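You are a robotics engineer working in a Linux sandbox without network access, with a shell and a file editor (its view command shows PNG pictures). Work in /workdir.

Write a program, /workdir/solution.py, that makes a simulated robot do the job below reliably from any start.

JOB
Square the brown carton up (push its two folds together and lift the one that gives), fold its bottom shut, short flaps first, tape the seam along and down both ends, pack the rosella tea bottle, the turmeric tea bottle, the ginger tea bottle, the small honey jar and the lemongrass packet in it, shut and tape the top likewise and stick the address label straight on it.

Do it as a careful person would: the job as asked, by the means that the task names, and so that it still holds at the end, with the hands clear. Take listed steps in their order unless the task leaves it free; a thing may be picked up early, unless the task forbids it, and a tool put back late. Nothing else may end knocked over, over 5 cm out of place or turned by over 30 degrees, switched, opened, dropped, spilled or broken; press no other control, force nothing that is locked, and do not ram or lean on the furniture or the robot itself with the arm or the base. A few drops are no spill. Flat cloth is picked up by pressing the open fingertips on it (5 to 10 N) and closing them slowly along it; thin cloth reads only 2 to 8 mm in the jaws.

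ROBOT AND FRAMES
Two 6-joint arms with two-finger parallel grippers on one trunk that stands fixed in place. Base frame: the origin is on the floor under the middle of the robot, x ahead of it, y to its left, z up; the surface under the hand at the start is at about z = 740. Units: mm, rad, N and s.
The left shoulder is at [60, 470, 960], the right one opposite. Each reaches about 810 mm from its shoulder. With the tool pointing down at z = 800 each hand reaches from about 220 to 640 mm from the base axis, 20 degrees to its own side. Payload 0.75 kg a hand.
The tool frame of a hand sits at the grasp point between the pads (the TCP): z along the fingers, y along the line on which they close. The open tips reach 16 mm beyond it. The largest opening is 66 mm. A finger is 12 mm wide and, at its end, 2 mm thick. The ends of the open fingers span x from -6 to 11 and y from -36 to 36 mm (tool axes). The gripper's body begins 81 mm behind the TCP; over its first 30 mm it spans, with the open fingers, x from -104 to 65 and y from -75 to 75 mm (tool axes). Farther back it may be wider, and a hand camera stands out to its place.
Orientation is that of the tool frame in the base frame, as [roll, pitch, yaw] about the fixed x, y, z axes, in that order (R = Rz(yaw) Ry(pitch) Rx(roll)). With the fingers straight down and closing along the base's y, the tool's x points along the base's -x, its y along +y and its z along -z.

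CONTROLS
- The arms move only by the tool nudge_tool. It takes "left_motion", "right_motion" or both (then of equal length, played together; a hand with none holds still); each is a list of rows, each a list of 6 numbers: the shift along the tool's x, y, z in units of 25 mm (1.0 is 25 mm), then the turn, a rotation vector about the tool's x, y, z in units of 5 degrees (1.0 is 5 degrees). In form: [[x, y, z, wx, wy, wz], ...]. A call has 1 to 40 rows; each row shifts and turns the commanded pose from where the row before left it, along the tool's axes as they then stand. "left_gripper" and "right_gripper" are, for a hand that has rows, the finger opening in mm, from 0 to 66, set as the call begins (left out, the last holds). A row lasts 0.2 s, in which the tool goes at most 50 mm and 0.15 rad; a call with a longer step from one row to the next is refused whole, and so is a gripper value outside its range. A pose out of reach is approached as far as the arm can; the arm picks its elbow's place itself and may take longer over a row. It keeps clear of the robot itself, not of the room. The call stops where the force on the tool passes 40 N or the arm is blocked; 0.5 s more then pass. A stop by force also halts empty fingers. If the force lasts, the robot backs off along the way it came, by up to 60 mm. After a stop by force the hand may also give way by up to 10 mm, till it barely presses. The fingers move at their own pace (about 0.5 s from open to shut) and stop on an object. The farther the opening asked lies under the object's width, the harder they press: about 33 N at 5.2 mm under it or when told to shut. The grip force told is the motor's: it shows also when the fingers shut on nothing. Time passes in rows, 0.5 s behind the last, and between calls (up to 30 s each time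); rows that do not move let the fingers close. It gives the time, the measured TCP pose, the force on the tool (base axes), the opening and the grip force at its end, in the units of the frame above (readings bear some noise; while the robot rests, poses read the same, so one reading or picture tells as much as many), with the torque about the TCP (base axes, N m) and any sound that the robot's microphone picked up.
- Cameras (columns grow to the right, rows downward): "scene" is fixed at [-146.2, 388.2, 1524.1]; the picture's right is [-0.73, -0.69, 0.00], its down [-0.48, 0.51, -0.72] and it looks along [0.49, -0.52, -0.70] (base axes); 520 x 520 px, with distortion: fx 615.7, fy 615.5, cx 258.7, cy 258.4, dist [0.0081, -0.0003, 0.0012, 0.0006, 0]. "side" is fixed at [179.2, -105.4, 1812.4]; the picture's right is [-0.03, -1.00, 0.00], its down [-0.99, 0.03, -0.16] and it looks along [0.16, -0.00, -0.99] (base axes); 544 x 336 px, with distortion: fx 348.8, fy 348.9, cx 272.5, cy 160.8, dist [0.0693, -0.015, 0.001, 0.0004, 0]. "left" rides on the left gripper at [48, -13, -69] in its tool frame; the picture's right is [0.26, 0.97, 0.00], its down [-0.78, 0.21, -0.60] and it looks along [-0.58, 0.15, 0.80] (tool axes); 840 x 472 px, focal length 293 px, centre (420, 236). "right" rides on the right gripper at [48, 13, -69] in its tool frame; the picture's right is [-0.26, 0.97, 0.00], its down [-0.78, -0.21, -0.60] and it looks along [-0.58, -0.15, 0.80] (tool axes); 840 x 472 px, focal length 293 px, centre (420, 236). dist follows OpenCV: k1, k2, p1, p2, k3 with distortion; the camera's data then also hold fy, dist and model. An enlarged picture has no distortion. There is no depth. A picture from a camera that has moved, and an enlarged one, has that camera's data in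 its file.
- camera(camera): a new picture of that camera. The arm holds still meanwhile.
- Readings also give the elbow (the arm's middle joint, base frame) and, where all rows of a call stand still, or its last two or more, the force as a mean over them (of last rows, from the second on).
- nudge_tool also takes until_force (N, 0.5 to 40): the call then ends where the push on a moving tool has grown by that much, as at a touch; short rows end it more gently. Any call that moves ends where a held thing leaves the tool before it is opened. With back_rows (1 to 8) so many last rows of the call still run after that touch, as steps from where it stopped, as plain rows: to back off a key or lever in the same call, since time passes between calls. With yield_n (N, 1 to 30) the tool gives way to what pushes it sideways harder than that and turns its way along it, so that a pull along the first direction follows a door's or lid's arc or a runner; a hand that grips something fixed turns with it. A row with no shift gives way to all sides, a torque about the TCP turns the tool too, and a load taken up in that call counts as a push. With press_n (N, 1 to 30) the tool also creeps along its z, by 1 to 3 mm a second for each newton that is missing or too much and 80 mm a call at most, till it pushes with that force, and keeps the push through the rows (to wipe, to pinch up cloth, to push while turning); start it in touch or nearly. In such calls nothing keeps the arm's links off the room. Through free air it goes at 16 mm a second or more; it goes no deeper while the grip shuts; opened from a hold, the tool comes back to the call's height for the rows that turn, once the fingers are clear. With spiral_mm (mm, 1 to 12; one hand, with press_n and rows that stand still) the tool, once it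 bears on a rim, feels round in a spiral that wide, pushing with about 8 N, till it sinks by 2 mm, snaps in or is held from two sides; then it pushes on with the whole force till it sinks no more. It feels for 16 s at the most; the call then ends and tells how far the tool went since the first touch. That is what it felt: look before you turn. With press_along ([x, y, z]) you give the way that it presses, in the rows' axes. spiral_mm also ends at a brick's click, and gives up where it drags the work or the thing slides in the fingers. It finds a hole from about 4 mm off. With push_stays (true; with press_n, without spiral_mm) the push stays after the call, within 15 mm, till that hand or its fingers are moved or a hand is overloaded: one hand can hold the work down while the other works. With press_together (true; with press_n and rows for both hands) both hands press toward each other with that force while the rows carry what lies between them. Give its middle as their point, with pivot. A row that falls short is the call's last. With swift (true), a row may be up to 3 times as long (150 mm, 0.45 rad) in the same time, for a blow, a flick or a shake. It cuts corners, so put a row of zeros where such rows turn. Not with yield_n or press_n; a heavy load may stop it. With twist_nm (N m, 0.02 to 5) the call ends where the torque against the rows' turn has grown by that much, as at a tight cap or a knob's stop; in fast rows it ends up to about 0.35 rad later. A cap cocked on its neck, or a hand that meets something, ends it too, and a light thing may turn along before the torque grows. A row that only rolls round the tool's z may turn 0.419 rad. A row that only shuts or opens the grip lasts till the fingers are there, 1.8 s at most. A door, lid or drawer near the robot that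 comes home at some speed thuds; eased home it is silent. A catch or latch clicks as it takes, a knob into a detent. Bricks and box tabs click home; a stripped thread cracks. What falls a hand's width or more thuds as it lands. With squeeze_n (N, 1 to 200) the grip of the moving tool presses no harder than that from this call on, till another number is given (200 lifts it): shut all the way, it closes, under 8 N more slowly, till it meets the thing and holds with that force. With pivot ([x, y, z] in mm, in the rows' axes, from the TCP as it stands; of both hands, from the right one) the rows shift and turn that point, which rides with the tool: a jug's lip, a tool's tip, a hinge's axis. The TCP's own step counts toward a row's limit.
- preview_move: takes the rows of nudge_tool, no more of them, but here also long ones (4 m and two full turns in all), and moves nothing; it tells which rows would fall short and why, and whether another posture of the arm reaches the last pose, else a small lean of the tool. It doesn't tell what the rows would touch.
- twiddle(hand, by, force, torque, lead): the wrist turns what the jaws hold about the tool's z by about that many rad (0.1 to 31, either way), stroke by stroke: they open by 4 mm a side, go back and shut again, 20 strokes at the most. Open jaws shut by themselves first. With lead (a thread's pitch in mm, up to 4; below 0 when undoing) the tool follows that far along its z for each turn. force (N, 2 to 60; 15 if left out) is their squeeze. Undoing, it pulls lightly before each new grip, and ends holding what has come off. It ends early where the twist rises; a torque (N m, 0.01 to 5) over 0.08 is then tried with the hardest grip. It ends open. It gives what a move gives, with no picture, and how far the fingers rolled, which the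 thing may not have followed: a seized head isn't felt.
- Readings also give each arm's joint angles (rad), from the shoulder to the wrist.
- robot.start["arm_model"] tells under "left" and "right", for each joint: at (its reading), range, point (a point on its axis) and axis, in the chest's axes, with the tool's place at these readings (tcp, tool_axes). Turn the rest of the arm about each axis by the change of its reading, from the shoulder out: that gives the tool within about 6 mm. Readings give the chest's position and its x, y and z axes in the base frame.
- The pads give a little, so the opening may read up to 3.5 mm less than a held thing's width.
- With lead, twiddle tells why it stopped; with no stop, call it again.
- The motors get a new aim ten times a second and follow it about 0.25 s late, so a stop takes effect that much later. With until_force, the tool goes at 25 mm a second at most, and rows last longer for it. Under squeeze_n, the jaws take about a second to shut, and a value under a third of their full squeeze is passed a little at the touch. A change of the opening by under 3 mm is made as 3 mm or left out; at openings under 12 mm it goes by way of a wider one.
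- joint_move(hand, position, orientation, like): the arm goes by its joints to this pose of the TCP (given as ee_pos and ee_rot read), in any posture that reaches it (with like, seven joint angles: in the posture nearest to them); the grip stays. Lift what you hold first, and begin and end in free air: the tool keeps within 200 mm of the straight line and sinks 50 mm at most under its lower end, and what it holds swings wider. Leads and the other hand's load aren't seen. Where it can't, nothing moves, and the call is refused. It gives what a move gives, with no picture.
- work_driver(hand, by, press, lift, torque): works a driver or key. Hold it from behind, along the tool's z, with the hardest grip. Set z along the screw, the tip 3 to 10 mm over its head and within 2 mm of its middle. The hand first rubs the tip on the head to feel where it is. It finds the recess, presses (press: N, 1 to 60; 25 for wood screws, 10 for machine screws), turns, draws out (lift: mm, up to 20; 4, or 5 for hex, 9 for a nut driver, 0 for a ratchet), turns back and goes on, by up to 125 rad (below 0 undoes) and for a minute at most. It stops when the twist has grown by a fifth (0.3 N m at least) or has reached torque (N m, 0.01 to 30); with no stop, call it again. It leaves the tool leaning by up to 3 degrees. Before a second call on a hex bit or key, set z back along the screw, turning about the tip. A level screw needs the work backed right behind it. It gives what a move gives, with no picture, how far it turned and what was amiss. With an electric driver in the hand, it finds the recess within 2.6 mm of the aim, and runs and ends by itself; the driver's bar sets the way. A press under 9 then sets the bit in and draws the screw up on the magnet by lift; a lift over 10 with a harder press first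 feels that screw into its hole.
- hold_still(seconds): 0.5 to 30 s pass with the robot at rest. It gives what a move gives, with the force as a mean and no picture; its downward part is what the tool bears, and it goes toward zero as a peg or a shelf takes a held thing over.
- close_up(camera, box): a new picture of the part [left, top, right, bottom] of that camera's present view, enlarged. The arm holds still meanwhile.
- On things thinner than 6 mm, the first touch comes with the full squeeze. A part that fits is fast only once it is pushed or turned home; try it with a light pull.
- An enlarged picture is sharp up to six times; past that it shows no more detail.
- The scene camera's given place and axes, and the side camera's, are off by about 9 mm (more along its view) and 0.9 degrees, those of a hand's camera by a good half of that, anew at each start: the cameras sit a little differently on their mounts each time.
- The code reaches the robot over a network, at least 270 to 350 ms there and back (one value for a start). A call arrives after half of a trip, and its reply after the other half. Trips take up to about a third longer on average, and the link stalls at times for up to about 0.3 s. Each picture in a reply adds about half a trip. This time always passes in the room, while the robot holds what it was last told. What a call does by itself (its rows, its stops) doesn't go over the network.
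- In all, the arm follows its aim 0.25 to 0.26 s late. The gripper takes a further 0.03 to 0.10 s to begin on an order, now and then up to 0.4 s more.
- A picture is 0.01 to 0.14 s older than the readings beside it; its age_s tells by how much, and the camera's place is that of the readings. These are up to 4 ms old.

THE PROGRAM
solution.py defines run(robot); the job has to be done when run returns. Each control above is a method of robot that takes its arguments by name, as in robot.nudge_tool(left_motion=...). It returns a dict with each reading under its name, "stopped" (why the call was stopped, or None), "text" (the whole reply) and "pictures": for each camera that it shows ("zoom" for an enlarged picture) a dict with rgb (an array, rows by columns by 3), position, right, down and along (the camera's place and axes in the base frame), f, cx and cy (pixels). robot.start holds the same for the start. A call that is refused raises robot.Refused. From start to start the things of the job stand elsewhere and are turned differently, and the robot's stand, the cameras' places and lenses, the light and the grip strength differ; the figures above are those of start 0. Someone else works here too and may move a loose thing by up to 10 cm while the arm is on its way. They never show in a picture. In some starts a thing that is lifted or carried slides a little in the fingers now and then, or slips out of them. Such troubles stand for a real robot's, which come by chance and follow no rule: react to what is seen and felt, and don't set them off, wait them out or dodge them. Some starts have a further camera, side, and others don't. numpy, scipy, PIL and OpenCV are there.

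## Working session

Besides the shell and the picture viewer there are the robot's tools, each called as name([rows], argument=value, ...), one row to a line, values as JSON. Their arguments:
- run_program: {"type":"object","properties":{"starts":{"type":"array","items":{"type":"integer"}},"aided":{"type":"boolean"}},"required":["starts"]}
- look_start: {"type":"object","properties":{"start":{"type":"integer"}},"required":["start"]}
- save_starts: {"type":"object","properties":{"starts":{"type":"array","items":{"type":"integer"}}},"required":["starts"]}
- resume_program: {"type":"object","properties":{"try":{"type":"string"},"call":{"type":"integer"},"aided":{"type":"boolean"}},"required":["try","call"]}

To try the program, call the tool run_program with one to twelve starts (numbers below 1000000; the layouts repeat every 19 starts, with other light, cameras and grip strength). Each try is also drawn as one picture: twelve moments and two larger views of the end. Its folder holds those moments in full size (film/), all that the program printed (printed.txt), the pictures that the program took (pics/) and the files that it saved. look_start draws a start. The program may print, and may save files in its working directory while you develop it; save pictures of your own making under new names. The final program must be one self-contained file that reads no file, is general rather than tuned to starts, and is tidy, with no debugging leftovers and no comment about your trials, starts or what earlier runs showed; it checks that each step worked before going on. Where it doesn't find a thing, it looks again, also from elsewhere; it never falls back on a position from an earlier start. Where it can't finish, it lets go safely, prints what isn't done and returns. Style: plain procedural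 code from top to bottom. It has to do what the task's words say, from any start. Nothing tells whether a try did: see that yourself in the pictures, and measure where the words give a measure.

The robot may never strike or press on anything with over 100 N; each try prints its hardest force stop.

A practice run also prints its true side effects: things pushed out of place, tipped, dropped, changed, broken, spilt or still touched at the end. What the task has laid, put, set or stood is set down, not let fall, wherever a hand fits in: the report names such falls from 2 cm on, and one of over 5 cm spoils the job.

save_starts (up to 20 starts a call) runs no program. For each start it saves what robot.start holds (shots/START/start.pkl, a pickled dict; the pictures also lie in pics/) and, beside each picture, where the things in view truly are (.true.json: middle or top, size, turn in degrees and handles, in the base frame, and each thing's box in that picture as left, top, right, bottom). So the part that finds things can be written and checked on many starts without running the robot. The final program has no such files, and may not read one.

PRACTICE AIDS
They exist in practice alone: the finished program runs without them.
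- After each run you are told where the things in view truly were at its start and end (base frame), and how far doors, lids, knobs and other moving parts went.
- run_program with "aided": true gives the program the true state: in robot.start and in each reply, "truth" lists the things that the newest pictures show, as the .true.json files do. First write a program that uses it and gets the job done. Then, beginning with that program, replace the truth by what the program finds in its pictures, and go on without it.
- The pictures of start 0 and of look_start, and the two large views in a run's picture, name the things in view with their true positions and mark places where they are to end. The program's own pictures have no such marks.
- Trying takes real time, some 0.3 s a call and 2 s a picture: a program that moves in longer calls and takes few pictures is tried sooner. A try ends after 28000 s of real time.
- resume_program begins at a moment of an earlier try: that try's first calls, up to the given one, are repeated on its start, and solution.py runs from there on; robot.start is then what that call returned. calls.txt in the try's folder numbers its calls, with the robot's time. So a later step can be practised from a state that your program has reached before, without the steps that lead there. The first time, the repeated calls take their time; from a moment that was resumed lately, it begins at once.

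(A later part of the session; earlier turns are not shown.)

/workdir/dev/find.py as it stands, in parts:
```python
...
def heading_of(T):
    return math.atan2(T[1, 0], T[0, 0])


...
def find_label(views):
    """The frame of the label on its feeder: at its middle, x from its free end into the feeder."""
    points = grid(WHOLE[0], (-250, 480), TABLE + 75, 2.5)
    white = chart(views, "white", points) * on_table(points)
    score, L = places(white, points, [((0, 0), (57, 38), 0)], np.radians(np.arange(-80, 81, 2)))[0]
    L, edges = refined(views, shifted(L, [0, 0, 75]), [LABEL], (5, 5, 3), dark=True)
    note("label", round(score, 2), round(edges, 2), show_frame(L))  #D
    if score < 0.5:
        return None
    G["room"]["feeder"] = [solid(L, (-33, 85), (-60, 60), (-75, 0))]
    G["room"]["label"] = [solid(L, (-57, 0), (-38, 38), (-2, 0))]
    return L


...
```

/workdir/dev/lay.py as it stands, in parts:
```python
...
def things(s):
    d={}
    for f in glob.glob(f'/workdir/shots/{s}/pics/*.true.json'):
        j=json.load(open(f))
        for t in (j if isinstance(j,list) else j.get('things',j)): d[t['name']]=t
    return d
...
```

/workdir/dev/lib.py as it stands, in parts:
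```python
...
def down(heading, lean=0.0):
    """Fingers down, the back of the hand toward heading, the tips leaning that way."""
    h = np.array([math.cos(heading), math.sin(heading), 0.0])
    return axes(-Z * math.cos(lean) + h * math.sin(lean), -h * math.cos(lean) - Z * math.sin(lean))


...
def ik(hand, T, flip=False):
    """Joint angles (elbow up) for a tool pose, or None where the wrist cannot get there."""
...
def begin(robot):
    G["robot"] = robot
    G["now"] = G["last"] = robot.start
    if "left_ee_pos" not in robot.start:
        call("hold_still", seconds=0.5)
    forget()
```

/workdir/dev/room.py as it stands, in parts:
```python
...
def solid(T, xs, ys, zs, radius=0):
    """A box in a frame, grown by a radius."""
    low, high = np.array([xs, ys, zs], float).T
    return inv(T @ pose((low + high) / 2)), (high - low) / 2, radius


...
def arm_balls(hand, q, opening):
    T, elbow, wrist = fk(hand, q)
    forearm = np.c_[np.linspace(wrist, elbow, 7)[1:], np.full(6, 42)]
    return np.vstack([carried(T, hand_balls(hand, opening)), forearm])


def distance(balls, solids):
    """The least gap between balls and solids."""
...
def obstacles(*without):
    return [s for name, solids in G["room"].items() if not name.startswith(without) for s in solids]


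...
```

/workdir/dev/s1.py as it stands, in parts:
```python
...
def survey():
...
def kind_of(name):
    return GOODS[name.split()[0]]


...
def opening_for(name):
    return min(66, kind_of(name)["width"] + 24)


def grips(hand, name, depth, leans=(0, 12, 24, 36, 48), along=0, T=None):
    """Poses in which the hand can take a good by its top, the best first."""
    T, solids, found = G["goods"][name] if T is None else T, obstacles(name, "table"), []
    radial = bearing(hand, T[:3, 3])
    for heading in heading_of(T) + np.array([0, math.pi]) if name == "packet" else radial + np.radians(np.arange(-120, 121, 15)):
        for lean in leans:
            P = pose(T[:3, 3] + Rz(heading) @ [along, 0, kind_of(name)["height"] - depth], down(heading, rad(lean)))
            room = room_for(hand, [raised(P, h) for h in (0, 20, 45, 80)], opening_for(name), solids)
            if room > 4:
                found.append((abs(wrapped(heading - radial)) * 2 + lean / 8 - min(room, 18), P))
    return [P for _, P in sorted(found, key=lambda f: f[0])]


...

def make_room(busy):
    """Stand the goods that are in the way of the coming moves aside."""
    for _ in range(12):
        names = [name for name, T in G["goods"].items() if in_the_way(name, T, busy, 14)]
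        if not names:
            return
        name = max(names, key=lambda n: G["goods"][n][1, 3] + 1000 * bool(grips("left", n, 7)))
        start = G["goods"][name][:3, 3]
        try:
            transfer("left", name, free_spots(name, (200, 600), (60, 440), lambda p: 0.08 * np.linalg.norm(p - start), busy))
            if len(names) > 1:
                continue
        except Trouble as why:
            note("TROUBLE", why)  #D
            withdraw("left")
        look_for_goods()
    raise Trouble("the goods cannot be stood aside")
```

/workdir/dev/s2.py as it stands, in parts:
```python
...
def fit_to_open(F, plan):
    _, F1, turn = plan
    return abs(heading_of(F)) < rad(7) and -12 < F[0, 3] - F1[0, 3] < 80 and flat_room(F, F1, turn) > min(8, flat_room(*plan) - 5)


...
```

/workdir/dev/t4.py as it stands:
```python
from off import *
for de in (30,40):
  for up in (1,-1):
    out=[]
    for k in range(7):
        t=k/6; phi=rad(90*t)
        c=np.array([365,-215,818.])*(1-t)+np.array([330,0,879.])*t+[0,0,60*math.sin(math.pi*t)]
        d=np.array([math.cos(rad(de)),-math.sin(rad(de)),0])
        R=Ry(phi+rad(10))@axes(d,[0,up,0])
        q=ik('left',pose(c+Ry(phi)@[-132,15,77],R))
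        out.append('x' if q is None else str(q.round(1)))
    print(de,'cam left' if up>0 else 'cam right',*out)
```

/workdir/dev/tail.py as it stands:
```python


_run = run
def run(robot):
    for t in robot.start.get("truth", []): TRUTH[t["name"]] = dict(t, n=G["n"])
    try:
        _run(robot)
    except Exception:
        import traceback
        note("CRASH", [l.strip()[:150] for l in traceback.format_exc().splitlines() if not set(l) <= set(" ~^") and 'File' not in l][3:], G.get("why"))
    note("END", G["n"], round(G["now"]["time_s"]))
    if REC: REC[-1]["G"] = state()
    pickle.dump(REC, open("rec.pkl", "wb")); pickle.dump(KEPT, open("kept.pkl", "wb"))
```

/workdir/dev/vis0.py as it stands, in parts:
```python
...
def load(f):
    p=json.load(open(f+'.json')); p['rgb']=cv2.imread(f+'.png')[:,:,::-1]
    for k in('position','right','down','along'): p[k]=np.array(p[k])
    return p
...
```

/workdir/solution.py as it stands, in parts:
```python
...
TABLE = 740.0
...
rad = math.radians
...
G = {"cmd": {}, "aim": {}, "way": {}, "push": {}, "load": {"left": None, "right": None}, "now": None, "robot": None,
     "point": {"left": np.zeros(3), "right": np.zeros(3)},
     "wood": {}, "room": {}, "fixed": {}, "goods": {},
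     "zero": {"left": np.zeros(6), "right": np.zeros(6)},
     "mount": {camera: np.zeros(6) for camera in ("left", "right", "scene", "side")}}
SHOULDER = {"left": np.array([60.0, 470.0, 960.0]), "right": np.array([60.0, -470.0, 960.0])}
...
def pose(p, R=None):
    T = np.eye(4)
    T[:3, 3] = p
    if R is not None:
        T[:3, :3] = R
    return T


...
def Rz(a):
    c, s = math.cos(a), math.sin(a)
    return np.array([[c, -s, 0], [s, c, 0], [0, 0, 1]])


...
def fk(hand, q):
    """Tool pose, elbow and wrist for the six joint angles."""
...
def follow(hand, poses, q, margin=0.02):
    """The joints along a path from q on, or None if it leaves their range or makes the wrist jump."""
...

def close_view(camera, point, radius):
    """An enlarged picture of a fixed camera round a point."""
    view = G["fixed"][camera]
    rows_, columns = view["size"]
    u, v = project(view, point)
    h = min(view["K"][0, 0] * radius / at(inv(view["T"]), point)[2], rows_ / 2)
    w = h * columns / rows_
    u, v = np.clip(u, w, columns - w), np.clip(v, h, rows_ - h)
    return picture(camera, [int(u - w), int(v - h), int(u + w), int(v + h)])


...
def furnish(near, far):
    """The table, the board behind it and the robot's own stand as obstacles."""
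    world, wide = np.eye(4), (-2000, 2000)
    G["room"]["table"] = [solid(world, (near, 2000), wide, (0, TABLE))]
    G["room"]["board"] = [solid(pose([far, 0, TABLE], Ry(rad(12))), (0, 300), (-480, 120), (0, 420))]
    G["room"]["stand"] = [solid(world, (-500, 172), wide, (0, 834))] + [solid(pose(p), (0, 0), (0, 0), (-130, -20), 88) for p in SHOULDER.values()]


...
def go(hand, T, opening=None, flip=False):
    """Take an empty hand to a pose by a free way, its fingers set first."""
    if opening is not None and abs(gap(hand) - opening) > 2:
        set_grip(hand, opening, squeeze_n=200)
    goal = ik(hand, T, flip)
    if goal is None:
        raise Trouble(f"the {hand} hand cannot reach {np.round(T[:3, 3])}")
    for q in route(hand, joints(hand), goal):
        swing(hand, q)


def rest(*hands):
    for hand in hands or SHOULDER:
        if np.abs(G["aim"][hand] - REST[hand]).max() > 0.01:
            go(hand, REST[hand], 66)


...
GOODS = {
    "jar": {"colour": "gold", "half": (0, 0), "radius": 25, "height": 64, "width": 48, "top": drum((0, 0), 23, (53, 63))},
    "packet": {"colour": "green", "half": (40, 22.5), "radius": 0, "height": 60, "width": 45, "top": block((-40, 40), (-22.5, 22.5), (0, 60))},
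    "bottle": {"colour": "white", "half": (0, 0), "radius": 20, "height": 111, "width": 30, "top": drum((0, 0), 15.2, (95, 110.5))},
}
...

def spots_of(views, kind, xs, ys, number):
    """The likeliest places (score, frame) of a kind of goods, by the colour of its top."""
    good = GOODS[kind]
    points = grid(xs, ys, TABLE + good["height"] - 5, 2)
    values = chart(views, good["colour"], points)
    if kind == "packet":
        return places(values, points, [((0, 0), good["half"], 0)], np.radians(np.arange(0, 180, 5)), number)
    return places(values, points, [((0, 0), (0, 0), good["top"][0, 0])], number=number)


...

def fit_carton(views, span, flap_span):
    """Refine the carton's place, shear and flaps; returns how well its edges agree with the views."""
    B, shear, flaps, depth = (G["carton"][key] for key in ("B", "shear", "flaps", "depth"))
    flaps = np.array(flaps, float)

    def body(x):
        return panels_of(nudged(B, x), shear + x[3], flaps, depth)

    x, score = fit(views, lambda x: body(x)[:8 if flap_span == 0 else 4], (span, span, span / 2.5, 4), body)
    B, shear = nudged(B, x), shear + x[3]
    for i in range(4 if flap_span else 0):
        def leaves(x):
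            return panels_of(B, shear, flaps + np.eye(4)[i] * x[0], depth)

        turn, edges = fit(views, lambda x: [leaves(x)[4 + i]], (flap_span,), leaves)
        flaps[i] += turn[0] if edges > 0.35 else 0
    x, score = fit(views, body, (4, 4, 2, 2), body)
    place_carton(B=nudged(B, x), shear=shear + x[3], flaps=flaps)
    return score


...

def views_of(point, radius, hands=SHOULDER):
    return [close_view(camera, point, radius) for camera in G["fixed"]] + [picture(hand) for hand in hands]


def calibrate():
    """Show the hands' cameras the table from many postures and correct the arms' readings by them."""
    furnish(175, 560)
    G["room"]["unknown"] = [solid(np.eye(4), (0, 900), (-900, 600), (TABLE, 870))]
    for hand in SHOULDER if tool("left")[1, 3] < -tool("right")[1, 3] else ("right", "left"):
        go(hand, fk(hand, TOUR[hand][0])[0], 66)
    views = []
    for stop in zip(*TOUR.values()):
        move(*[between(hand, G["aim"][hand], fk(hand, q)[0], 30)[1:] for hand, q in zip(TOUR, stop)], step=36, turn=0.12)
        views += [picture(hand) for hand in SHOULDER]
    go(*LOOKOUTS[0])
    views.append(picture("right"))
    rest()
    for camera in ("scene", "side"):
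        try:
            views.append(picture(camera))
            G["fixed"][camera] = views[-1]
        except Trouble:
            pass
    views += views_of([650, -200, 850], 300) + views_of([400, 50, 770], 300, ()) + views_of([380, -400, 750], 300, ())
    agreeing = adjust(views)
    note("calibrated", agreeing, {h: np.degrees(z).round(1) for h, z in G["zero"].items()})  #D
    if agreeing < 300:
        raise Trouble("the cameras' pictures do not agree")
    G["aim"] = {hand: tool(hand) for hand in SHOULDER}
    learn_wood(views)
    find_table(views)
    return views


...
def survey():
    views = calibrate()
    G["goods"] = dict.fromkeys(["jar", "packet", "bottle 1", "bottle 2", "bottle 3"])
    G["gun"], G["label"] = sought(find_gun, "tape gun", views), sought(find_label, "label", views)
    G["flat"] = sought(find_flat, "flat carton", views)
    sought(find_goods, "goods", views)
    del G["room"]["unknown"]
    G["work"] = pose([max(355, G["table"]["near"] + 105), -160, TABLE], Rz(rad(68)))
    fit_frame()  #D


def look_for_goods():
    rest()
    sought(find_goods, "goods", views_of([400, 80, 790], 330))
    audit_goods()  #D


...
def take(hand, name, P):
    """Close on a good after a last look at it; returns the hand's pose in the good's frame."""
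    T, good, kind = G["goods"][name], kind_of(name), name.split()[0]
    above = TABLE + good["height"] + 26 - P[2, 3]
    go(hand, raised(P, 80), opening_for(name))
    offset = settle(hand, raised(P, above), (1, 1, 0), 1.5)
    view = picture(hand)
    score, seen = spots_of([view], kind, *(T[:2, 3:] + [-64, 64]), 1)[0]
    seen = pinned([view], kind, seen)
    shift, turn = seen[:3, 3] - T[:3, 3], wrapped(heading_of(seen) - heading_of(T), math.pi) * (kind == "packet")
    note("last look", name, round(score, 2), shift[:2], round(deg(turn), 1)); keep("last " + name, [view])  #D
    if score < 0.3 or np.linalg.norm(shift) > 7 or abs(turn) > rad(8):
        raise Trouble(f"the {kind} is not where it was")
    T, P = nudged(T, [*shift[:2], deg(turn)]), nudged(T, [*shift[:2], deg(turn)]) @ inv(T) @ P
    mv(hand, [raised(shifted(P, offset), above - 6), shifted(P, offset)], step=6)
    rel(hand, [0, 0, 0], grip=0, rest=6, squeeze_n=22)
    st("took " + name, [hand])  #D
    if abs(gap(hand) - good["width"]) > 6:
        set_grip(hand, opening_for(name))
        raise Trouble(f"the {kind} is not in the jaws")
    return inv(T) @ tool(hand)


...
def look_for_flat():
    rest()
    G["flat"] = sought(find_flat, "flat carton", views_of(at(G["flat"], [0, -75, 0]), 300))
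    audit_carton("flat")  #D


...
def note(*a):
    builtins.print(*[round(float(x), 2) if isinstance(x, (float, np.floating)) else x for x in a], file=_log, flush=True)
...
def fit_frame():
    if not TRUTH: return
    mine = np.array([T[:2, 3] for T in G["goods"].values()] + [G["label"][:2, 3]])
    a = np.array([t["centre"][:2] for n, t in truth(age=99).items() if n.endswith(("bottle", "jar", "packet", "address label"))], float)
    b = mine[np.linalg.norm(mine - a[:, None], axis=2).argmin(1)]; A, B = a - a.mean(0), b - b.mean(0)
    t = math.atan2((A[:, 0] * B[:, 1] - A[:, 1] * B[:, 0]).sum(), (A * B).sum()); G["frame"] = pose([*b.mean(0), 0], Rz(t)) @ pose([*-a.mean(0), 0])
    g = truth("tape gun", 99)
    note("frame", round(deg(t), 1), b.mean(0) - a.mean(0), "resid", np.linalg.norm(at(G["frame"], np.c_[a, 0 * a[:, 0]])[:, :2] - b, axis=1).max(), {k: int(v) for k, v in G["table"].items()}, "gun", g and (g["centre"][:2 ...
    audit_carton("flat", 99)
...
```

```bash
cd /workdir/dev && cat dry.py off.py mkres.py build.sh log e35.py; cat /tmp/t4.py
```

```text
#!/usr/bin/env python3
"""dry.py [run start call | start]: kinematic dry run of ../solution.py with frozen truth"""
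import sys,pickle,glob,os,numpy as np,json,runpy
sys.path.insert(0,'/workdir/dev')
from lib import *
a=list(map(int,sys.argv[1:]))
class R:
    class Refused(Exception): pass
    def __init__(s):
        st=a[1] if len(a)==3 else a[0]
        try: s0=pickle.load(open(f'/workdir/shots/{st}/start.pkl','rb'))
        except FileNotFoundError: s0=pickle.load(open(f'/workdir/shots/{st%19}/start.pkl','rb'))
        s.pics=s0['pictures']; s.now={k:v for k,v in s0.items() if k!='pictures'}; s.truth={}
        from lay import things
        s.truth=things(st%19); s.truth.setdefault('blue tape gun',{'name':'blue tape gun','centre':[372.,-471,769],'yaw':10.,'tilt':0,'handles':[[283.,-504,769]]}); s.start=dict(s0,truth=list(s.truth.values()))
        if len(a)==3:
            d=glob.glob(f'/workdir/runs/{a[0]:03d}_start{a[1]}')[0]; REC=pickle.load(open(d+'/rec.pkl','rb'))
            i=a[2]-1-(len(open(d+'/calls.txt').read().strip().splitlines())-len(REC))
            for r in REC[:i+1]:
                if 'left_ee_pos' in r['reply']: s.now=dict(r['reply'])
                s.truth.update({t['name']:t for t in r['reply'].get('truth',[])})
            s.start=dict(s.now,truth=list(s.truth.values()))
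        s.T={h:pose(s.now[h+'_ee_pos'],Rot.from_euler('xyz',s.now[h+'_ee_rot']).as_matrix()) for h in SHOULDER}
        if len(a)==3: s.T=dict(REC[i]['G']['cmd'])
        s.q={h:np.delete(np.array(s.now[h+'_joint angles']),2) for h in SHOULDER}; s.n=0
    def reply(s,dt):
        s.n+=1; r=s.now=dict(s.now,stopped=None,truth=list(s.truth.values())); r['time_s']+=dt
        for h in SHOULDER:
            r[h+'_ee_pos']=list(s.T[h][:3,3]); r[h+'_ee_rot']=list(Rot.from_matrix(s.T[h][:3,:3]).as_euler('xyz')); r[h+'_joint angles']=list(np.insert(s.q[h],2,0))
        return r
    def nudge_tool(s,**k):
        for h in SHOULDER:
            for row in k.get(h+'_motion',[]):
                n=len(k[h+'_motion']); row=np.array(row)
                if np.linalg.norm(row[:3])>2 or np.linalg.norm(row[3:])*rad(5)>0.15: print('DRY: row too long',row)
                s.T[h]=s.T[h]@pose(row[:3]*25,Rot.from_rotvec(row[3:]*rad(5)).as_matrix())
                q=follow(h,[s.T[h]],s.q[h],0)
                if q is None: print('DRY: unreachable',h,s.T[h][:3,3].round())
                else: s.q[h]=q[0]
            if h+'_gripper' in k:
                s.now[h+'_finger_gap']=k[h+'_gripper']; s.held=getattr(s,'held',{}); s.held.pop(h,None)
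                for nm,t in s.truth.items():
                    if k[h+'_gripper']==0 and any(w in nm for w in('bottle','jar','packet')) and np.linalg.norm(np.array(t['centre'][:2])-s.T[h][:2,3])<35:
                        s.held[h]=(nm,inv(s.T[h])@pose(t['centre'],Rz(rad(t['yaw'])))); s.now[h+'_finger_gap']=t['size'][1]-1
            if h in getattr(s,'held',{}):
                nm,D=s.held[h]; M=s.T[h]@D; s.truth[nm]=dict(s.truth[nm],centre=list(M[:3,3]),yaw=deg(math.atan2(M[1,0],M[0,0])))
        return s.reply(1+0.2*n)
    def joint_move(s,hand,position,orientation,like):
        s.T[hand]=pose(position,Rot.from_euler('xyz',orientation).as_matrix()); s.q[hand]=np.delete(like,2); return s.reply(3)
    def hold_still(s,seconds): return s.reply(seconds)
    def camera(s,camera): return {'pictures':{camera:s.pics[camera]},'truth':list(s.truth.values())}
    def close_up(s,camera,box): return {'pictures':{'zoom':s.pics[camera]},'truth':list(s.truth.values())}
os.makedirs('/tmp/dry',exist_ok=True); r=R(); os.chdir('/tmp/dry')
m=runpy.run_path('/workdir/solution.py'); m['run'](r)
L=open('log.txt').read().splitlines(); print('dry: calls',r.n,'time %.0f'%r.now['time_s'],'| last:',L[-1][:500] if L else '')
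"""offline helpers: the program's modules in one namespace + saved pictures as views"""
import glob,json,pickle,sys,time,os
sys.path.insert(0,"/workdir/dev")
for _f in ('lib.py','cam.py','cal.py','see.py'):
    if os.path.exists('/workdir/dev/'+_f): exec(compile(open('/workdir/dev/'+_f).read(),_f,'exec'))
np.set_printoptions(precision=2,suppress=True,linewidth=200)
from lay import things
def loadview(f,cam=None):
    p=json.load(open(f+'.json')); p['rgb']=cv2.imread(f+'.png')[:,:,::-1]; n=os.path.basename(f)
    cam=cam or p.get('camera') or ('scene' if 'scene' in n else 'side' if 'side' in n else 'left' if n[0]=='l' else 'right')
    G['now']=p.get('now'); v=as_view(cam,p); v['name']=n; v['truth']=p.get('truth'); return v
def tourviews(d):
    names=[os.path.basename(f)[:-5] for f in sorted(glob.glob(d+'/*.json'))]
    return [loadview(d+'/'+n) for n in names if n!='tmp' and not(n[:5] in('scene','side0','side1') and not n.endswith('15'))]
def rect(v,T,xs,ys,s=2,grid=0):
    x,y=np.meshgrid(np.arange(xs[0],xs[1],1/s),np.arange(ys[1],ys[0],-1/s))
    uv=project(v,at(T,np.stack([x,y,0*x],-1))).astype(np.float32)
    return cv2.remap(v['rgb'],uv[...,0],uv[...,1],cv2.INTER_CUBIC)
def show(ims,c=3,f='/tmp/a.png'):
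    h=max(i.shape[0] for i in ims); w=max(i.shape[1] for i in ims)
    ims=[np.pad(i if i.ndim==3 else np.dstack([i]*3),((0,h-i.shape[0]),(0,w-i.shape[1]),(0,0))) for i in ims]
    c=min(c,len(ims)); ims+=[ims[0]*0]*(-len(ims)%c)
    cv2.imwrite(f,np.vstack([np.hstack(ims[i:i+c]) for i in range(0,len(ims),c)])[:,:,::-1])
#!/usr/bin/env python3
"""mkres.py run start call -> res.py holding the program's state after that call of that try"""
import sys,pickle,base64,glob
run,start,n=map(int,sys.argv[1:4])
d=glob.glob(f'/workdir/runs/{run:03d}_start{start}*')[0]
R=pickle.load(open(d+'/rec.pkl','rb'))
total=len(open(d+'/calls.txt').read().strip().splitlines())
i=n-1-(total-len(R))
print(d,'calls',total,'rec',len(R),'index',i,R[i]['name'])
assert i>=0
now=next((r['reply'] for r in R[i::-1] if 'left_ee_pos' in r['reply']),None)
open('/workdir/dev/res.py','w').write(f'''
def resume(robot):
    import base64
    g,now=pickle.loads(base64.b64decode({base64.b64encode(pickle.dumps((R[i]['G'],now)))!r}))
    G.update(g); G["robot"]=robot; G["last"]=robot.start; G["now"]=robot.start if "left_ee_pos" in robot.start else now
''')
#!/bin/sh
# usage: build.sh [res.py] exp.py  -> solution.py (dev build)
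cd /workdir/dev; cat lib.py cam.py cal.py see.py room.py find.py s[0-9].py dbg.py "$@" tail.py > ../solution.py; python3 -m py_compile ../solution.py
#!/bin/sh
# log [run|-] [start]
r=$1; [ -z "$r" -o "$r" = - ] && r=$(ls /workdir/runs | sort -n | tail -1 | cut -d_ -f1)
for d in /workdir/runs/$(printf %03d $(expr $r + 0))_start${2:-*}; do echo "## $d"; cat $d/log.txt | sed 's/  */ /g; s/\[ /[/g; s/ \]/]/g'; done
def run(robot):
    begin(robot); survey(); square_up(); stand_up()
exec(open('/tmp/t2.py').read().split("if __name__")[0])
for f in('room.py','find.py'): exec(compile(open('/workdir/dev/'+f).read(),f,'exec'))
note=print; keep=lambda *a,**k:0
def show_frame(T): return f"({T[0,3]:.1f},{T[1,3]:.1f},{deg(heading_of(T)):.1f})"
if __name__=='__main__':
  for s in (19,14,10,5):
    cached(s%19); G['wood']={}; G['room']={}; vs=tourviews(f'/workdir/runs/033_start{s}'); t=time.time(); learn_wood(vs)
    find_table(vs); print(s,G['table']); find_flat(vs); find_gun(vs); find_label(vs)
    G['goods']=dict.fromkeys(['jar','packet','bottle 1','bottle 2','bottle 3']); print(find_goods(vs),{n:show_frame(T) for n,T in G['goods'].items()},time.time()-t)
    print({n[:6]:(at(G['frame'],t['centre'])[:2].round(),round(t['yaw']+deg(heading_of(G['frame'])))) for n,t in things(s%19).items() if 'carton ' not in n})
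```

```bash
cd /workdir/dev && cat lay.py; python3 - <<'E'
from lay import things
for s in range(19):
    d=things(s); print(s,{n[:9]:([round(x) for x in t['centre'][:2]],round(t['yaw'])) for n,t in d.items() if 'carton ' not in n and ('carton' in n or 'label' in n or 'gun' in n)})
E
```

```text
import json,glob,numpy as np,cv2
from lib import *
from vis0 import *
def things(s):
    d={}
    for f in glob.glob(f'/workdir/shots/{s}/pics/*.true.json'):
        j=json.load(open(f))
        for t in (j if isinstance(j,list) else j.get('things',j)): d[t['name']]=t
    return d
if __name__=='__main__':
  ims=[]
  k=0.33
  for s in range(19):
    d=things(s)
    p=load(f'/workdir/shots/{s}/pics/000_side')
    # top-down, x up, y left
    T=pose([0,0,740],Rz(rad(-90)))
    im=rect(p,T,(-420,760),(100,860),k,0).copy()
    def px(P): return (int((-P[1]+420)*k),int((860-P[0])*k))
    def box(c,yaw,x0,x1,y0,y1,col):
        C=pose(c,Rz(rad(yaw))); cv2.polylines(im,[np.array([px(at(C,[x,y,0])) for x,y in((x0,y0),(x1,y0),(x1,y1),(x0,y1))])],True,col,1)
    for n,t in d.items():
        if n=='brown carton': box(t['centre'],t['yaw'],-110,260,-140,140,(255,255,0))
        elif 'carton' in n or 'size' not in t or 'centre' not in t: continue
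        else: box(t['centre'],t['yaw'],-t['size'][0]/2,t['size'][0]/2,-t['size'][1]/2,t['size'][1]/2,(0,255,255) if 'gun' in n or 'label' in n else (255,0,255))
    cv2.putText(im,str(s),(3,14),0,.55,(255,0,0),2)
    ims.append(im)
  ims.append(ims[0]*0)
  cv2.imwrite('/tmp/a.png',np.vstack([np.hstack(ims[i:i+4]) for i in range(0,20,4)])[:,:,::-1])
0 {'brown car': ([363, -175], -90), 'address l': ([478, 75], -90), 'label fee': ([504, 75], -90)}
1 {'address l': ([578, 125], -90), 'label fee': ([604, 125], -90)}
2 {'brown car': ([413, -225], -90), 'address l': ([528, 25], -90)}
3 {'brown car': ([349, -175], -75), 'address l': ([572, 131], -82)}
4 {'brown car': ([307, -240], -79), 'address l': ([511, -7], -122), 'label fee': ([533, -21], -122)}
5 {'brown car': ([303, -240], -93), 'address l': ([446, -7], -108), 'label fee': ([470, -15], -108)}
6 {'brown car': ([363, -175], -90), 'address l': ([478, 75], -90)}
7 {'brown car': ([435, -127], -52), 'address l': ([611, 149], -107), 'label fee': ([636, 141], -107)}
8 {'brown car': ([390, -200], -82), 'address l': ([458, 25], -98), 'label fee': ([484, 21], -98)}
9 {'brown car': ([353, -207], -97), 'address l': ([482, 34], -85), 'label fee': ([508, 36], -85)}
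10 {'brown car': ([462, -215], -56), 'address l': ([589, 82], -88), 'label fee': ([615, 83], -88)}
11 {'address l': ([549, -21], -100)}
12 {'brown car': ([363, -114], -78), 'address l': ([562, 145], -99)}
13 {'brown car': ([526, -246], -121), 'address l': ([558, 80], -66), 'label fee': ([581, 91], -66)}
14 {'brown car': ([363, -75], -90), 'address l': ([478, 175], -90)}
15 {'brown car': ([330, -158], -72), 'address l': ([446, 137], -89)}
16 {'brown car': ([379, -233], -87), 'address l': ([525, -35], -81)}
17 {'brown car': ([336, -263], -84), 'address l': ([509, 12], -78), 'label fee': ([534, 17], -78), 'blue tape': ([468, -600], 31)}
18 {'brown car': ([477, -272], -73), 'address l': ([567, -10], -77)}
```

```bash
cd /workdir/dev && cat > dry2.py <<'E'
#!/usr/bin/env python3
"""dry2.py layouts...: kinematic dry run of ../solution.py, finders replaced by the truth"""
import sys,pickle,os,time,numpy as np
sys.path.insert(0,'/workdir/dev')
from lay import things
os.makedirs('/tmp/dry',exist_ok=True); os.chdir('/tmp/dry')
NEAR={1:280,7:240,10:260,11:230,13:270}
def one(s):
    M={}; exec(compile(open('/workdir/solution.py').read(),'solution.py','exec'),M); globals().update({k:v for k,v in M.items() if k not in('things','os','time','sys')})
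    d=things(s); s0=pickle.load(open(f'/workdir/shots/{s}/start.pkl','rb'))
    class R:
        class Refused(Exception): pass
        def __init__(s):
            s.now={k:v for k,v in s0.items() if k!='pictures'}; s.start=dict(s.now)
            s.T={h:pose(s.now[h+'_ee_pos'],Rot.from_euler('xyz',s.now[h+'_ee_rot']).as_matrix()) for h in SHOULDER}
            s.q={h:np.delete(np.array(s.now[h+'_joint angles']),2) for h in SHOULDER}
        def reply(s,dt):
            r=s.now=dict(s.now,stopped=None); r['time_s']+=dt
            for h in SHOULDER:
                T=fk(h,s.q[h])[0]; r[h+'_ee_pos']=list(T[:3,3]); r[h+'_ee_rot']=list(Rot.from_matrix(T[:3,:3]).as_euler('xyz')); r[h+'_joint angles']=list(np.insert(s.q[h],2,0))
            return r
        def nudge_tool(s,**k):
            for h in SHOULDER:
                for row in k.get(h+'_motion',[]):
                    n=len(k[h+'_motion']); row=np.array(row)
                    if np.linalg.norm(row[:3])>2 or np.linalg.norm(row[3:])*rad(5)>0.15: note('DRY: row too long',row)
                    s.T[h]=s.T[h]@pose(row[:3]*25,Rot.from_rotvec(row[3:]*rad(5)).as_matrix())
                    q=follow(h,[s.T[h]],s.q[h],0)
                    if q is None: note('DRY: unreachable',h,s.T[h][:3,3].round())
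                    else: s.q[h]=q[0]
                if h+'_gripper' in k:
                    g=k[h+'_gripper']
                    if g==0 and k.get('squeeze_n',200)>=20 and 'held' in s.__dict__ and s.held: g=s.held; s.held=None
                    elif g==0 and s.now[h+'_finger_gap'] not in (66,) and k.get('squeeze_n') in (3,6,200): g=min(s.now[h+'_finger_gap'],3) if k['squeeze_n']!=3 else s.now[h+'_finger_gap']
                    s.now[h+'_finger_gap']=g
            return s.reply(1+0.2*n)
        def joint_move(s,hand,position,orientation,like):
            s.T[hand]=pose(position,Rot.from_euler('xyz',orientation).as_matrix()); s.q[hand]=np.delete(like,2); return s.reply(3)
        def hold_still(s,seconds): return s.reply(seconds)
    r=R()
    M['lag']=lambda *a:np.zeros(6); M['give']=lambda *a:np.zeros(6)
    def calibrate():
        near=NEAR.get(s,185); G['table']={'near':near,'left':420,'far':max(600,d['address label']['centre'][0]+110)}; furnish(near,G['table']['far']); G['room']['unknown']=[]; rest(); return []
    M['calibrate']=calibrate; M['views_of']=lambda *a,**k:[]; M['picture']=lambda *a,**k:{}; M['close_view']=lambda *a,**k:{}; M['keep']=lambda *a:0
    M['fit_frame']=M['audit_goods']=M['audit_carton']=M['cs']=M['st']=lambda *a,**k:0
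    M['chart']=lambda views,c,p:np.zeros(p.shape[:2],np.float32); M['refined']=lambda v,T,*a,**k:(T,0.9)
    def fr(t,dy=0): return pose([*t['centre'][:2],TABLE],Rz(rad(t['yaw']+dy)))
    def places(values,points,shapes,yaws=(0,),number=1):
        c=shapes[0][0]
        if c==(0,-75): return [(1,G['flat'] if 'flat' in G else fr(d.get('brown carton',{'centre':[460 if s==1 else 420,-150 if s==1 else -250],'yaw':-90}),90))]
        if c==(36,8.5): return [(1,fr(d.get('blue tape gun',{'centre':[NEAR.get(s,185)+200,-490],'yaw':10})))]
        return [(1,fr(d['address label'],90))]
    M['places']=places
    def spots_of(views,kind,xs,ys,n):
        if n==1: r.held=GOODS[kind]['width']; return [(1,pose([np.mean(xs),np.mean(ys),TABLE],G['goods']['packet'][:3,:3] if kind=='packet' else np.eye(3)))]
        have=[T for k,T in G['goods'].items() if k.startswith(kind) and T is not None]
        return [(1,T) for T in have or [fr(t) for k,t in d.items() if k.endswith(kind)]]
    M['spots_of']=spots_of; M['fit_carton']=lambda *a:0.5
    if os.path.exists('/workdir/dev/dryx.py'): exec(open('/workdir/dev/dryx.py').read(),dict(globals(),M=M,r=r,d=d,s=s))
    t=time.time(); M['run'](r); print('##',s,'cpu %.0f'%(time.time()-t)); print(''.join(l for l in open('log.txt') if not l.startswith(('flat ','gun ','label ','bottle [','jar [','packet [','last look'))).replace('  ',' '),end='')
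for s in map(int,sys.argv[1:]): one(s)
E
chmod +x dry2.py; ./build.sh e35.py && timeout 500 ./dry2.py 14 0 5
```

```text
## 14 cpu 12
plan 19.5 19.3 (337,-80,-0) (337,-240,-0) 0
transfer jar (316,140,88) -> (260,360,88) lift 90 lean 0
standing room 25
END 80 198
## 0 cpu 13
plan 19.5 4.3 (327,-120,-0) (337,-240,-0) 0
transfer jar (338,15,-98) -> (260,90,-98) lift 30 lean 0
transfer bottle 2 (262,-6,-8) -> (260,315,-8) lift 90 lean 0
standing room 25
END 94 227
## 5 cpu 13
plan 3.1 -11.8 (317,-180,-0) (322,-270,-0) 0
transfer bottle 2 (214,20,29) -> (260,270,29) lift 135 lean 0
transfer jar (311,-2,112) -> (485,135,112) lift 135 lean 0
standing room -7.6
END 96 245
```

```bash
cd /workdir/dev && (timeout 550 ./dry2.py 1 2 3 4 7 8 9 10 11 12 13 15 16 17 18 2>&1 | cut -c1-220)
```

```text
## 1 cpu 13
plan 20.0 17.6 (380,-120,-0) (375,-240,-0) 0
transfer bottle 2 (348,60,-10) -> (515,255,-10) lift 90 lean 0
transfer jar (532,16,161) -> (590,315,116) lift 135 lean 36
standing room 25
END 93 231
## 2 cpu 14
plan 19.0 8.5 (327,-90,-0) (337,-250,-0) 0
transfer bottle 1 (325,134,-125) -> (305,165,-125) lift 30 lean 0
transfer bottle 3 (323,33,-106) -> (380,225,-106) lift 90 lean 0
transfer bottle 2 (366,-50,175) -> (485,180,175) lift 90 lean 12
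transfer jar (443,-49,48) -> (590,180,-42) lift 135 lean 36
standing room 25
END 122 304
## 3 cpu 12
plan 19.5 17.6 (337,-80,-0) (337,-240,-0) 0
transfer jar (407,50,-82) -> (305,165,-82) lift 90 lean 0
transfer bottle 1 (310,1,140) -> (245,255,140) lift 90 lean 0
standing room 25
END 96 239
## 4 cpu 7
plan 12.6 -4.0 (317,-160,-0) (337,-270,-0) 0
transfer bottle 3 (240,22,-80) -> (260,75,-80) lift 30 lean 0
transfer bottle 1 (242,-38,-93) -> (245,165,-93) lift 135 lean 0
transfer bottle 2 (342,-54,116) -> (470,135,116) lift 90 lean 12
CRASH ['raise Trouble("the carton does not open")', 'Trouble: the carton does not open'] None
END 103 246
## 7 cpu 12
plan 19.5 17.4 (340,-120,-0) (335,-240,-0) 0
transfer bottle 1 (343,58,-72) -> (365,120,-72) lift 30 lean 0
standing room 25
END 84 207
## 8 cpu 6
plan 18.0 -3.7 (317,-150,-0) (337,-260,-0) 0
transfer bottle 2 (232,18,-83) -> (245,75,-83) lift 30 lean 0
transfer jar (332,15,35) -> (410,210,35) lift 135 lean 0
CRASH ['raise Trouble("the carton does not open")', 'Trouble: the carton does not open'] None
END 89 209
## 9 cpu 6
plan 19.0 0.3 (317,-150,-0) (337,-250,-0) 0
transfer bottle 2 (300,29,178) -> (335,210,178) lift 135 lean 0
transfer jar (371,-45,73) -> (575,195,73) lift 90 lean 12
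transfer bottle 1 (502,-72,-80) -> (425,270,-80) lift 90 lean 36
CRASH ['raise Trouble("the carton does not open")', 'Trouble: the carton does not open'] None
END 105 253
## 10 cpu 12
plan 20.0 16.3 (360,-120,-0) (355,-240,-0) 0
transfer bottle 3 (385,72,40) -> (320,135,40) lift 30 lean 0
transfer bottle 1 (312,-19,-84) -> (350,225,-84) lift 135 lean 0
transfer bottle 2 (407,-37,-157) -> (410,300,-157) lift 90 lean 12
standing room 25
END 110 276
## 11 cpu 12
plan 18.0 15.9 (340,-120,-0) (340,-270,-0) 0
transfer jar (354,57,114) -> (305,120,114) lift 30 lean 0
transfer bottle 2 (421,-24,72) -> (545,120,72) lift 90 lean 12
transfer bottle 1 (283,-103,-120) -> (380,270,-120) lift 90 lean 12
standing room 25
END 107 267
## 12 cpu 12
plan 19.5 18.9 (337,-80,-0) (337,-240,-0) 0
transfer jar (363,49,-85) -> (440,240,-85) lift 135 lean 0
standing room 25
END 81 204
## 13 cpu 17
plan 20.0 14.7 (370,-120,-0) (365,-240,-0) 0
transfer bottle 3 (348,103,110) -> (395,120,110) lift 30 lean 0
transfer bottle 2 (452,20,-173) -> (530,225,-173) lift 135 lean 12
transfer jar (415,-47,83) -> (410,300,83) lift 135 lean 24
standing room 25
END 109 275
## 15 cpu 4
plan 19.5 12.3 (337,-80,-0) (337,-240,-0) 0
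transfer jar (223,55,-60) -> (260,360,-60) lift 135 lean 0
TROUBLE no way is free for the packet
TROUBLE no way is free for the packet
TROUBLE no way is free for the packet
TROUBLE no way is free for the packet
TROUBLE no way is free for the packet
TROUBLE no way is free for the packet
TROUBLE no way is free for the packet
TROUBLE no way is free for the packet
TROUBLE no way is free for the packet
TROUBLE no way is free for the packet
TROUBLE no way is free for the packet
CRASH ['make_room(busy_balls(plan))', 'raise Trouble("the goods cannot be stood aside")', 'Trouble: the goods cannot be stood aside'] None
END 40 109
## 16 cpu 12
plan 5.8 6.8 (327,-100,-0) (322,-250,-0) 0
transfer bottle 2 (313,37,-179) -> (380,120,-179) lift 30 lean 0
standing room 16.9
END 82 201
## 17 cpu 10
plan 18.0 18.4 (337,-200,-0) (337,-270,-0) 0
transfer packet (389,43,-93) -> (320,255,-93) lift 90 lean 0
transfer bottle 2 (338,-82,-69) -> (245,60,-69) lift 135 lean 24
transfer bottle 1 (276,-86,-95) -> (245,165,-95) lift 135 lean 12
standing room 25
END 109 272
## 18 cpu 11
plan 19.5 14.1 (337,-80,-0) (337,-240,-0) 0
transfer bottle 2 (270,60,-88) -> (260,135,-88) lift 30 lean 0
transfer jar (399,-2,-82) -> (545,150,-82) lift 90 lean 0
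transfer bottle 1 (288,-73,166) -> (260,240,166) lift 135 lean 12
standing room 25
END 112 280
```

```bash
cd /workdir/dev && sed -i 's/-12 < F\[0, 3\] - F1\[0, 3\] < 80/-32 < F[0, 3] - F1[0, 3] < 80/' s2.py && python3 - <<'E'
from lay import things
for s in (15,):
    print({n[:12]:([round(x) for x in t['centre'][:2]],round(t['yaw'])) for n,t in things(s).items() if 'carton ' not in n})
E
cat > /tmp/e.py <<'E'
def run(robot):
    begin(robot); survey()
    T=G["goods"]["packet"]
    for h in (0,math.pi):
      for lean in (0,12,24,36,48):
        P=pose(T[:3,3]+[0,0,53],down(heading_of(T)+h,rad(lean)))
        q=ik("left",P)
        note(h,lean,q, {n:round(distance(arm_balls("left",q,66),s)) for n,s in G["room"].items() if distance(arm_balls("left",q,66),s)<20})
E
./build.sh /tmp/e.py && ./dry2.py 15
```

```text
{'brown carton': ([330, -158], -72), 'rosella tea ': ([213, 267], -152), 'turmeric tea': ([267, 160], -93), 'ginger tea b': ([346, 287], -87), 'small honey ': ([223, 55], -60), 'lemongrass p': ([336, 165], 77), 'address labe': ([446, 137], -89)}
## 15 cpu 0
0 0 [ 0.8 0.5 1.8 -0.  0.8 2.2] {'label': 2, 'bottle 2': -13, 'packet': 9}
0 12 [ 0.9 0.6 1.7 -0.2 1.  2.4] {'label': 3, 'bottle 2': -15, 'packet': 9}
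0 24 [ 1.  0.6 1.6 -0.3 1.2 2.5] {'label': 4, 'bottle 2': -12, 'packet': 9}
0 36 [ 1.  0.8 1.5 -0.4 1.4 2.6] {'label': 5, 'bottle 2': -15, 'packet': 9}
0 48 [ 1.1 0.9 1.3 -0.5 1.6 2.6] {'label': 3, 'bottle 2': -13, 'packet': 9}
3.14 0 [ 0.8 0.5 1.8 -0.  0.8 -1. ] {'label': 2, 'bottle 2': -13, 'packet': 9}
3.14 12 [ 0.7 0.4 1.9 0.3 0.7 -1.3] {'feeder': 19, 'label': 1, 'bottle 2': -6, 'packet': 9}
3.14 24 [ 0.7 0.4 2.  0.7 0.6 -1.7] {'feeder': 16, 'label': -1, 'bottle 2': 1, 'bottle 3': 4, 'packet': 9}
3.14 36 [ 0.6 0.5 2.1 1.1 0.7 -2.1] {'feeder': 9, 'label': 0, 'bottle 2': 7, 'bottle 3': -6, 'packet': 9}
3.14 48 [ 0.5 0.5 2.1 1.3 0.8 -2.5] {'feeder': 4, 'label': 1, 'bottle 2': 9, 'bottle 3': -12, 'packet': 9}
END 4 12
```

```bash
cd /workdir/dev && python3 - <<'E'
s=open('s1.py').read()
s=s.replace('''min(66, kind_of(name)["width"] + 24)''','''min(65, kind_of(name)["width"] + 19)''')
s=s.replace('''def grips(hand, name, depth, leans=(0, 12, 24, 36, 48), along=0, T=None):''','''def grips(hand, name, depth, leans=(0, 12, 24, 36, 48), along=0, T=None, without=()):''')
s=s.replace('''obstacles(name, "table"), []
    radial''','''obstacles(name, "table", *without), []
    radial''')
s=s.replace('''def make_room(busy):''','''def first_to_move(name):
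    """The good itself if the left hand gets at it, else the one that keeps the hand from it."""
    near = sorted(G["goods"], key=lambda n: np.linalg.norm(G["goods"][n][:3, 3] - G["goods"][name][:3, 3]))
    free = [n for n in near if grips("left", n, 7)]
    return next((n for n in free if grips("left", name, 7, without=[n])), (free + near)[0])


def make_room(busy):''')
s=s.replace('''        name = max(names, key=lambda n: G["goods"][n][1, 3] + 1000 * bool(grips("left", n, 7)))
''','''        name = first_to_move(max(names, key=lambda n: G["goods"][n][1, 3] + 1000 * bool(grips("left", n, 7))))
''')
open('s1.py','w').write(s)
s=open('find.py').read()
s=s.replace('''[solid(L, (-57, 0), (-38, 38), (-2, 0))]''','''[solid(L, (-53, 0), (-35, 35), (-2, 0))]''')
open('find.py','w').write(s)
E
./build.sh e35.py && ./dry2.py 15 4 8 9
```

```text
## 15 cpu 12
plan 19.5 12.3 (337,-80,-0) (337,-240,-0) 0
transfer jar (223,55,-60) -> (260,360,-60) lift 135 lean 0
transfer bottle 2 (267,160,-93) -> (245,180,-93) lift 30 lean 0
transfer packet (336,165,77) -> (470,300,77) lift 90 lean 0
standing room 25
END 111 277
## 4 cpu 11
plan 12.6 -4.0 (317,-160,-0) (337,-270,-0) 0
transfer bottle 3 (240,22,-80) -> (260,75,-80) lift 30 lean 0
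transfer bottle 1 (242,-38,-93) -> (245,165,-93) lift 135 lean 0
transfer bottle 2 (342,-54,116) -> (455,120,116) lift 90 lean 12
standing room 18.0
END 107 263
## 8 cpu 11
plan 18.0 -3.7 (317,-150,-0) (337,-260,-0) 0
transfer bottle 2 (232,18,-83) -> (245,75,-83) lift 30 lean 0
transfer jar (332,15,35) -> (410,210,35) lift 135 lean 0
standing room 4.1
END 93 226
## 9 cpu 11
plan 19.0 0.3 (317,-150,-0) (337,-250,-0) 0
transfer bottle 2 (300,29,178) -> (335,210,178) lift 135 lean 0
transfer jar (371,-45,73) -> (365,75,118) lift 30 lean 12
transfer bottle 1 (502,-72,-80) -> (530,255,-35) lift 90 lean 36
standing room 17.5
END 110 268
```

run_program(starts=[3,12], aided=true)

```text
start 3: the program ran to its end; ended at 404 s after 190 calls; force stops 0; side effects: none; picture: runs/065_start3/film.png
truly, at the start (base frame, mm): brown carton middle [349.0, -175.0, 742.0], turned -75.0 degrees; rosella tea bottle middle [310.0, 1.0, 795.0], turned 140.0 degrees; brown carton inside top [291.0, -190.0, 818.0], turned -75.0 degrees; turmeric tea bottle middle [402.0, 162.0, 795.0], turned 49.0 degrees; ginger tea bottle middle [344.0, 283.0, 795.0], turned -18.0 degrees; small honey jar middle [407.0, 50.0, 772.0], turned -82.0 degrees; lemongrass packet middle [466.0, 251.0, 770.0], turned 174.0 degrees; address label middle [572.0, 131.0, 815.0], turned -82.0 degrees; brown carton left wall middle [340.0, -141.0, 748.0], turned to 2.0 degrees (shut 90.0, open 0.0); brown carton left top flap middle [436.0, -114.0, 748.0], turned to 0.0 degrees (shut 90.0, open 0.0); brown carton front top flap middle [449.0, -147.0, 742.0], turned to 0.0 degrees (shut 90.0, open 0.0); brown carton back wall middle [389.0, -319.0, 751.0], turned to 178.0 degrees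 (shut 90.0, open 0.0); brown carton left bottom flap middle [243.0, -167.0, 748.0], turned to 0.0 degrees (shut 90.0, open 0.0); brown carton front bottom flap middle [249.0, -202.0, 742.0], turned to 0.0 degrees (shut 90.0, open 0.0); brown carton back top flap middle [489.0, -292.0, 751.0], turned to 0.0 degrees (shut 90.0, open 0.0); brown carton back bottom flap middle [288.0, -347.0, 751.0], turned to 0.0 degrees (shut 90.0, open 0.0)
truly, at the end (base frame, mm): brown carton middle [310.0, -224.0, 881.0], turned -22.0 degrees; rosella tea bottle middle [276.0, 89.0, 795.0], turned 140.0 degrees; brown carton inside top [338.0, -153.0, 941.0], turned -22.0 degrees; turmeric tea bottle middle [402.0, 162.0, 795.0], turned 49.0 degrees; ginger tea bottle middle [344.0, 283.0, 795.0], turned -18.0 degrees; small honey jar middle [407.0, 50.0, 772.0], turned -82.0 degrees; lemongrass packet middle [466.0, 251.0, 770.0], turned 174.0 degrees; address label middle [572.0, 131.0, 815.0], turned -82.0 degrees; brown carton front bottom flap middle [310.0, -223.0, 985.0], turned to 0.5 degrees (shut 90.0, open 0.0); brown carton right bottom flap middle [454.0, -201.0, 981.0], turned to -0.0 degrees (shut 90.0, open 0.0); brown carton right wall middle [454.0, -201.0, 881.0], turned to 79.5 degrees (shut 90.0, open 0.0); brown carton left bottom flap middle [247.0, -116.0, 981.0], turned to 0.0 degrees (shut 90.0, open 0.0); blue tape gun middle [468.0, -560.0, 769.0], turned 26.0 degrees; brown carton back bottom flap middle [391.0, -94.0, 985.0], turned to 0.2 degrees (shut 90.0, open 0.0); brown carton front top flap middle [310.0, -223.0, 778.0], turned to 1.3 degrees (shut 90.0, open 0.0); brown carton right top flap middle [454.0, -201.0, 782.0], turned to -0.0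 degrees (shut 90.0, open 0.0)
truly, parts that move: brown carton left wall turns from 90 (shut) to 0 (open) degrees: 2 at the start, 2 to 135 on the way, 79.5 at the end; brown carton left top flap turns from 90 (shut) to 0 (open) degrees: 0 at the start, 0 to 0 on the way, 0 at the end; brown carton front top flap turns from 90 (shut) to 0 (open) degrees: 0 at the start, 0 to 1.3 on the way, 1.3 at the end; brown carton back wall turns from 90 (shut) to 0 (open) degrees: 178 at the start, 45 to 178 on the way, 100.5 at the end; brown carton left bottom flap turns from 90 (shut) to 0 (open) degrees: 0 at the start, 0 to 0 on the way, 0 at the end; brown carton front bottom flap turns from 90 (shut) to 0 (open) degrees: 0 at the start, 0 to 0.5 on the way, 0.5 at the end; brown carton back top flap turns from 90 (shut) to 0 (open) degrees: 0 at the start, 0 to 0 on the way, 0 at the end; brown carton back bottom flap turns from 90 (shut) to 0 (open) degrees: 0 at the start, -2.6 to 1.6 on the way, 0.2 at the end

start 12: the program ran to its end; ended at 256 s after 105 calls; force stops 1, the hardest at 40 N; side effects: order carton back bottom is still touched; picture: runs/065_start12/film.png
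truly, at the start (base frame, mm): brown carton middle [363.0, -114.0, 742.0], turned -78.0 degrees; rosella tea bottle middle [412.0, 148.0, 795.0], turned -67.0 degrees; brown carton inside top [305.0, -127.0, 818.0], turned -78.0 degrees; turmeric tea bottle middle [575.0, 13.0, 795.0], turned 101.0 degrees; ginger tea bottle middle [276.0, 135.0, 795.0], turned -28.0 degrees; small honey jar middle [363.0, 49.0, 772.0], turned -85.0 degrees; lemongrass packet middle [314.0, 230.0, 770.0], turned 60.0 degrees; address label middle [562.0, 145.0, 815.0], turned -99.0 degrees; brown carton left bottom flap middle [258.0, -100.0, 748.0], turned to 0.0 degrees (shut 90.0, open 0.0); brown carton front bottom flap middle [262.0, -136.0, 742.0], turned to 0.0 degrees (shut 90.0, open 0.0); brown carton left wall middle [356.0, -80.0, 748.0], turned to 2.0 degrees (shut 90.0, open 0.0); brown carton back bottom flap middle [292.0, -282.0, 751.0], turned to 0.0 degrees (shut 90.0, open 0.0); brown carton back wall middle [394.0, -261.0, 751.0], turned to 178.0 degrees (shut 90.0, open 0.0); brown carton left top flap middle [454.0, -59.0, 748.0], turned to 0.0 degrees (shut 90.0, open 0.0); brown carton right bottom flap middle [303.0, -316.0, 744.0], turned to -0.0 degrees (shut 90.0, open 0.0); brown carton front top flap middle [465.0, -93.0, 742.0], turned to 0.0 degrees (shut 90.0, open 0.0)
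truly, at the end (base frame, mm): brown carton middle [403.0, -29.0, 743.0], turned -86.0 degrees; rosella tea bottle middle [412.0, 148.0, 795.0], turned -67.0 degrees; brown carton inside top [344.0, -34.0, 820.0], turned -86.0 degrees; turmeric tea bottle middle [575.0, 13.0, 795.0], turned 101.0 degrees; ginger tea bottle middle [276.0, 135.0, 795.0], turned -28.0 degrees; small honey jar middle [386.0, 105.0, 772.0], turned -57.0 degrees; lemongrass packet middle [314.0, 230.0, 770.0], turned 60.0 degrees; address label middle [562.0, 145.0, 815.0], turned -100.0 degrees; brown carton right bottom flap middle [317.0, -221.0, 743.0], turned to -0.1 degrees (shut 90.0, open 0.0); brown carton right wall middle [417.0, -214.0, 743.0], turned to 2.0 degrees (shut 90.0, open 0.0); brown carton back bottom flap middle [310.0, -186.0, 750.0], turned to 0.5 degrees (shut 90.0, open 0.0); brown carton back wall middle [414.0, -178.0, 750.0], turned to 178.0 degrees (shut 90.0, open 0.0); brown carton right top flap middle [516.0, -206.0, 743.0], turned to -0.0 degrees (shut 90.0, open 0.0); brown carton back top flap middle [518.0, -171.0, 750.0], turned to 0.0 degrees (shut 90.0, open 0.0); blue tape gun middle [510.0, -496.0, 769.0], turned 19.0 degrees; brown carton front bottom flap middle [299.0, -36.0, 743.0], turned to 0.0 degrees (shut 90.0, open 0.0)
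truly, parts that move: brown carton left bottom flap turns from 90 (shut) to 0 (open) degrees: 0 at the start, 0 to 0 on the way, 0 at the end; brown carton front bottom flap turns from 90 (shut) to 0 (open) degrees: 0 at the start, 0 to 0 on the way, 0 at the end; brown carton left wall turns from 90 (shut) to 0 (open) degrees: 2 at the start, 2 to 2 on the way, 2 at the end; brown carton back bottom flap turns from 90 (shut) to 0 (open) degrees: 0 at the start, 0 to 0.5 on the way, 0.5 at the end; brown carton back wall turns from 90 (shut) to 0 (open) degrees: 178 at the start, 178 to 178 on the way, 178 at the end; brown carton left top flap turns from 90 (shut) to 0 (open) degrees: 0 at the start, 0 to 0 on the way, 0 at the end; brown carton right bottom flap turns from 90 (shut) to 0 (open) degrees: -0 at the start, -0.1 to -0 on the way, -0.1 at the end; brown carton front top flap turns from 90 (shut) to 0 (open) degrees: 0 at the start, 0 to 0 on the way, 0 at the end
```

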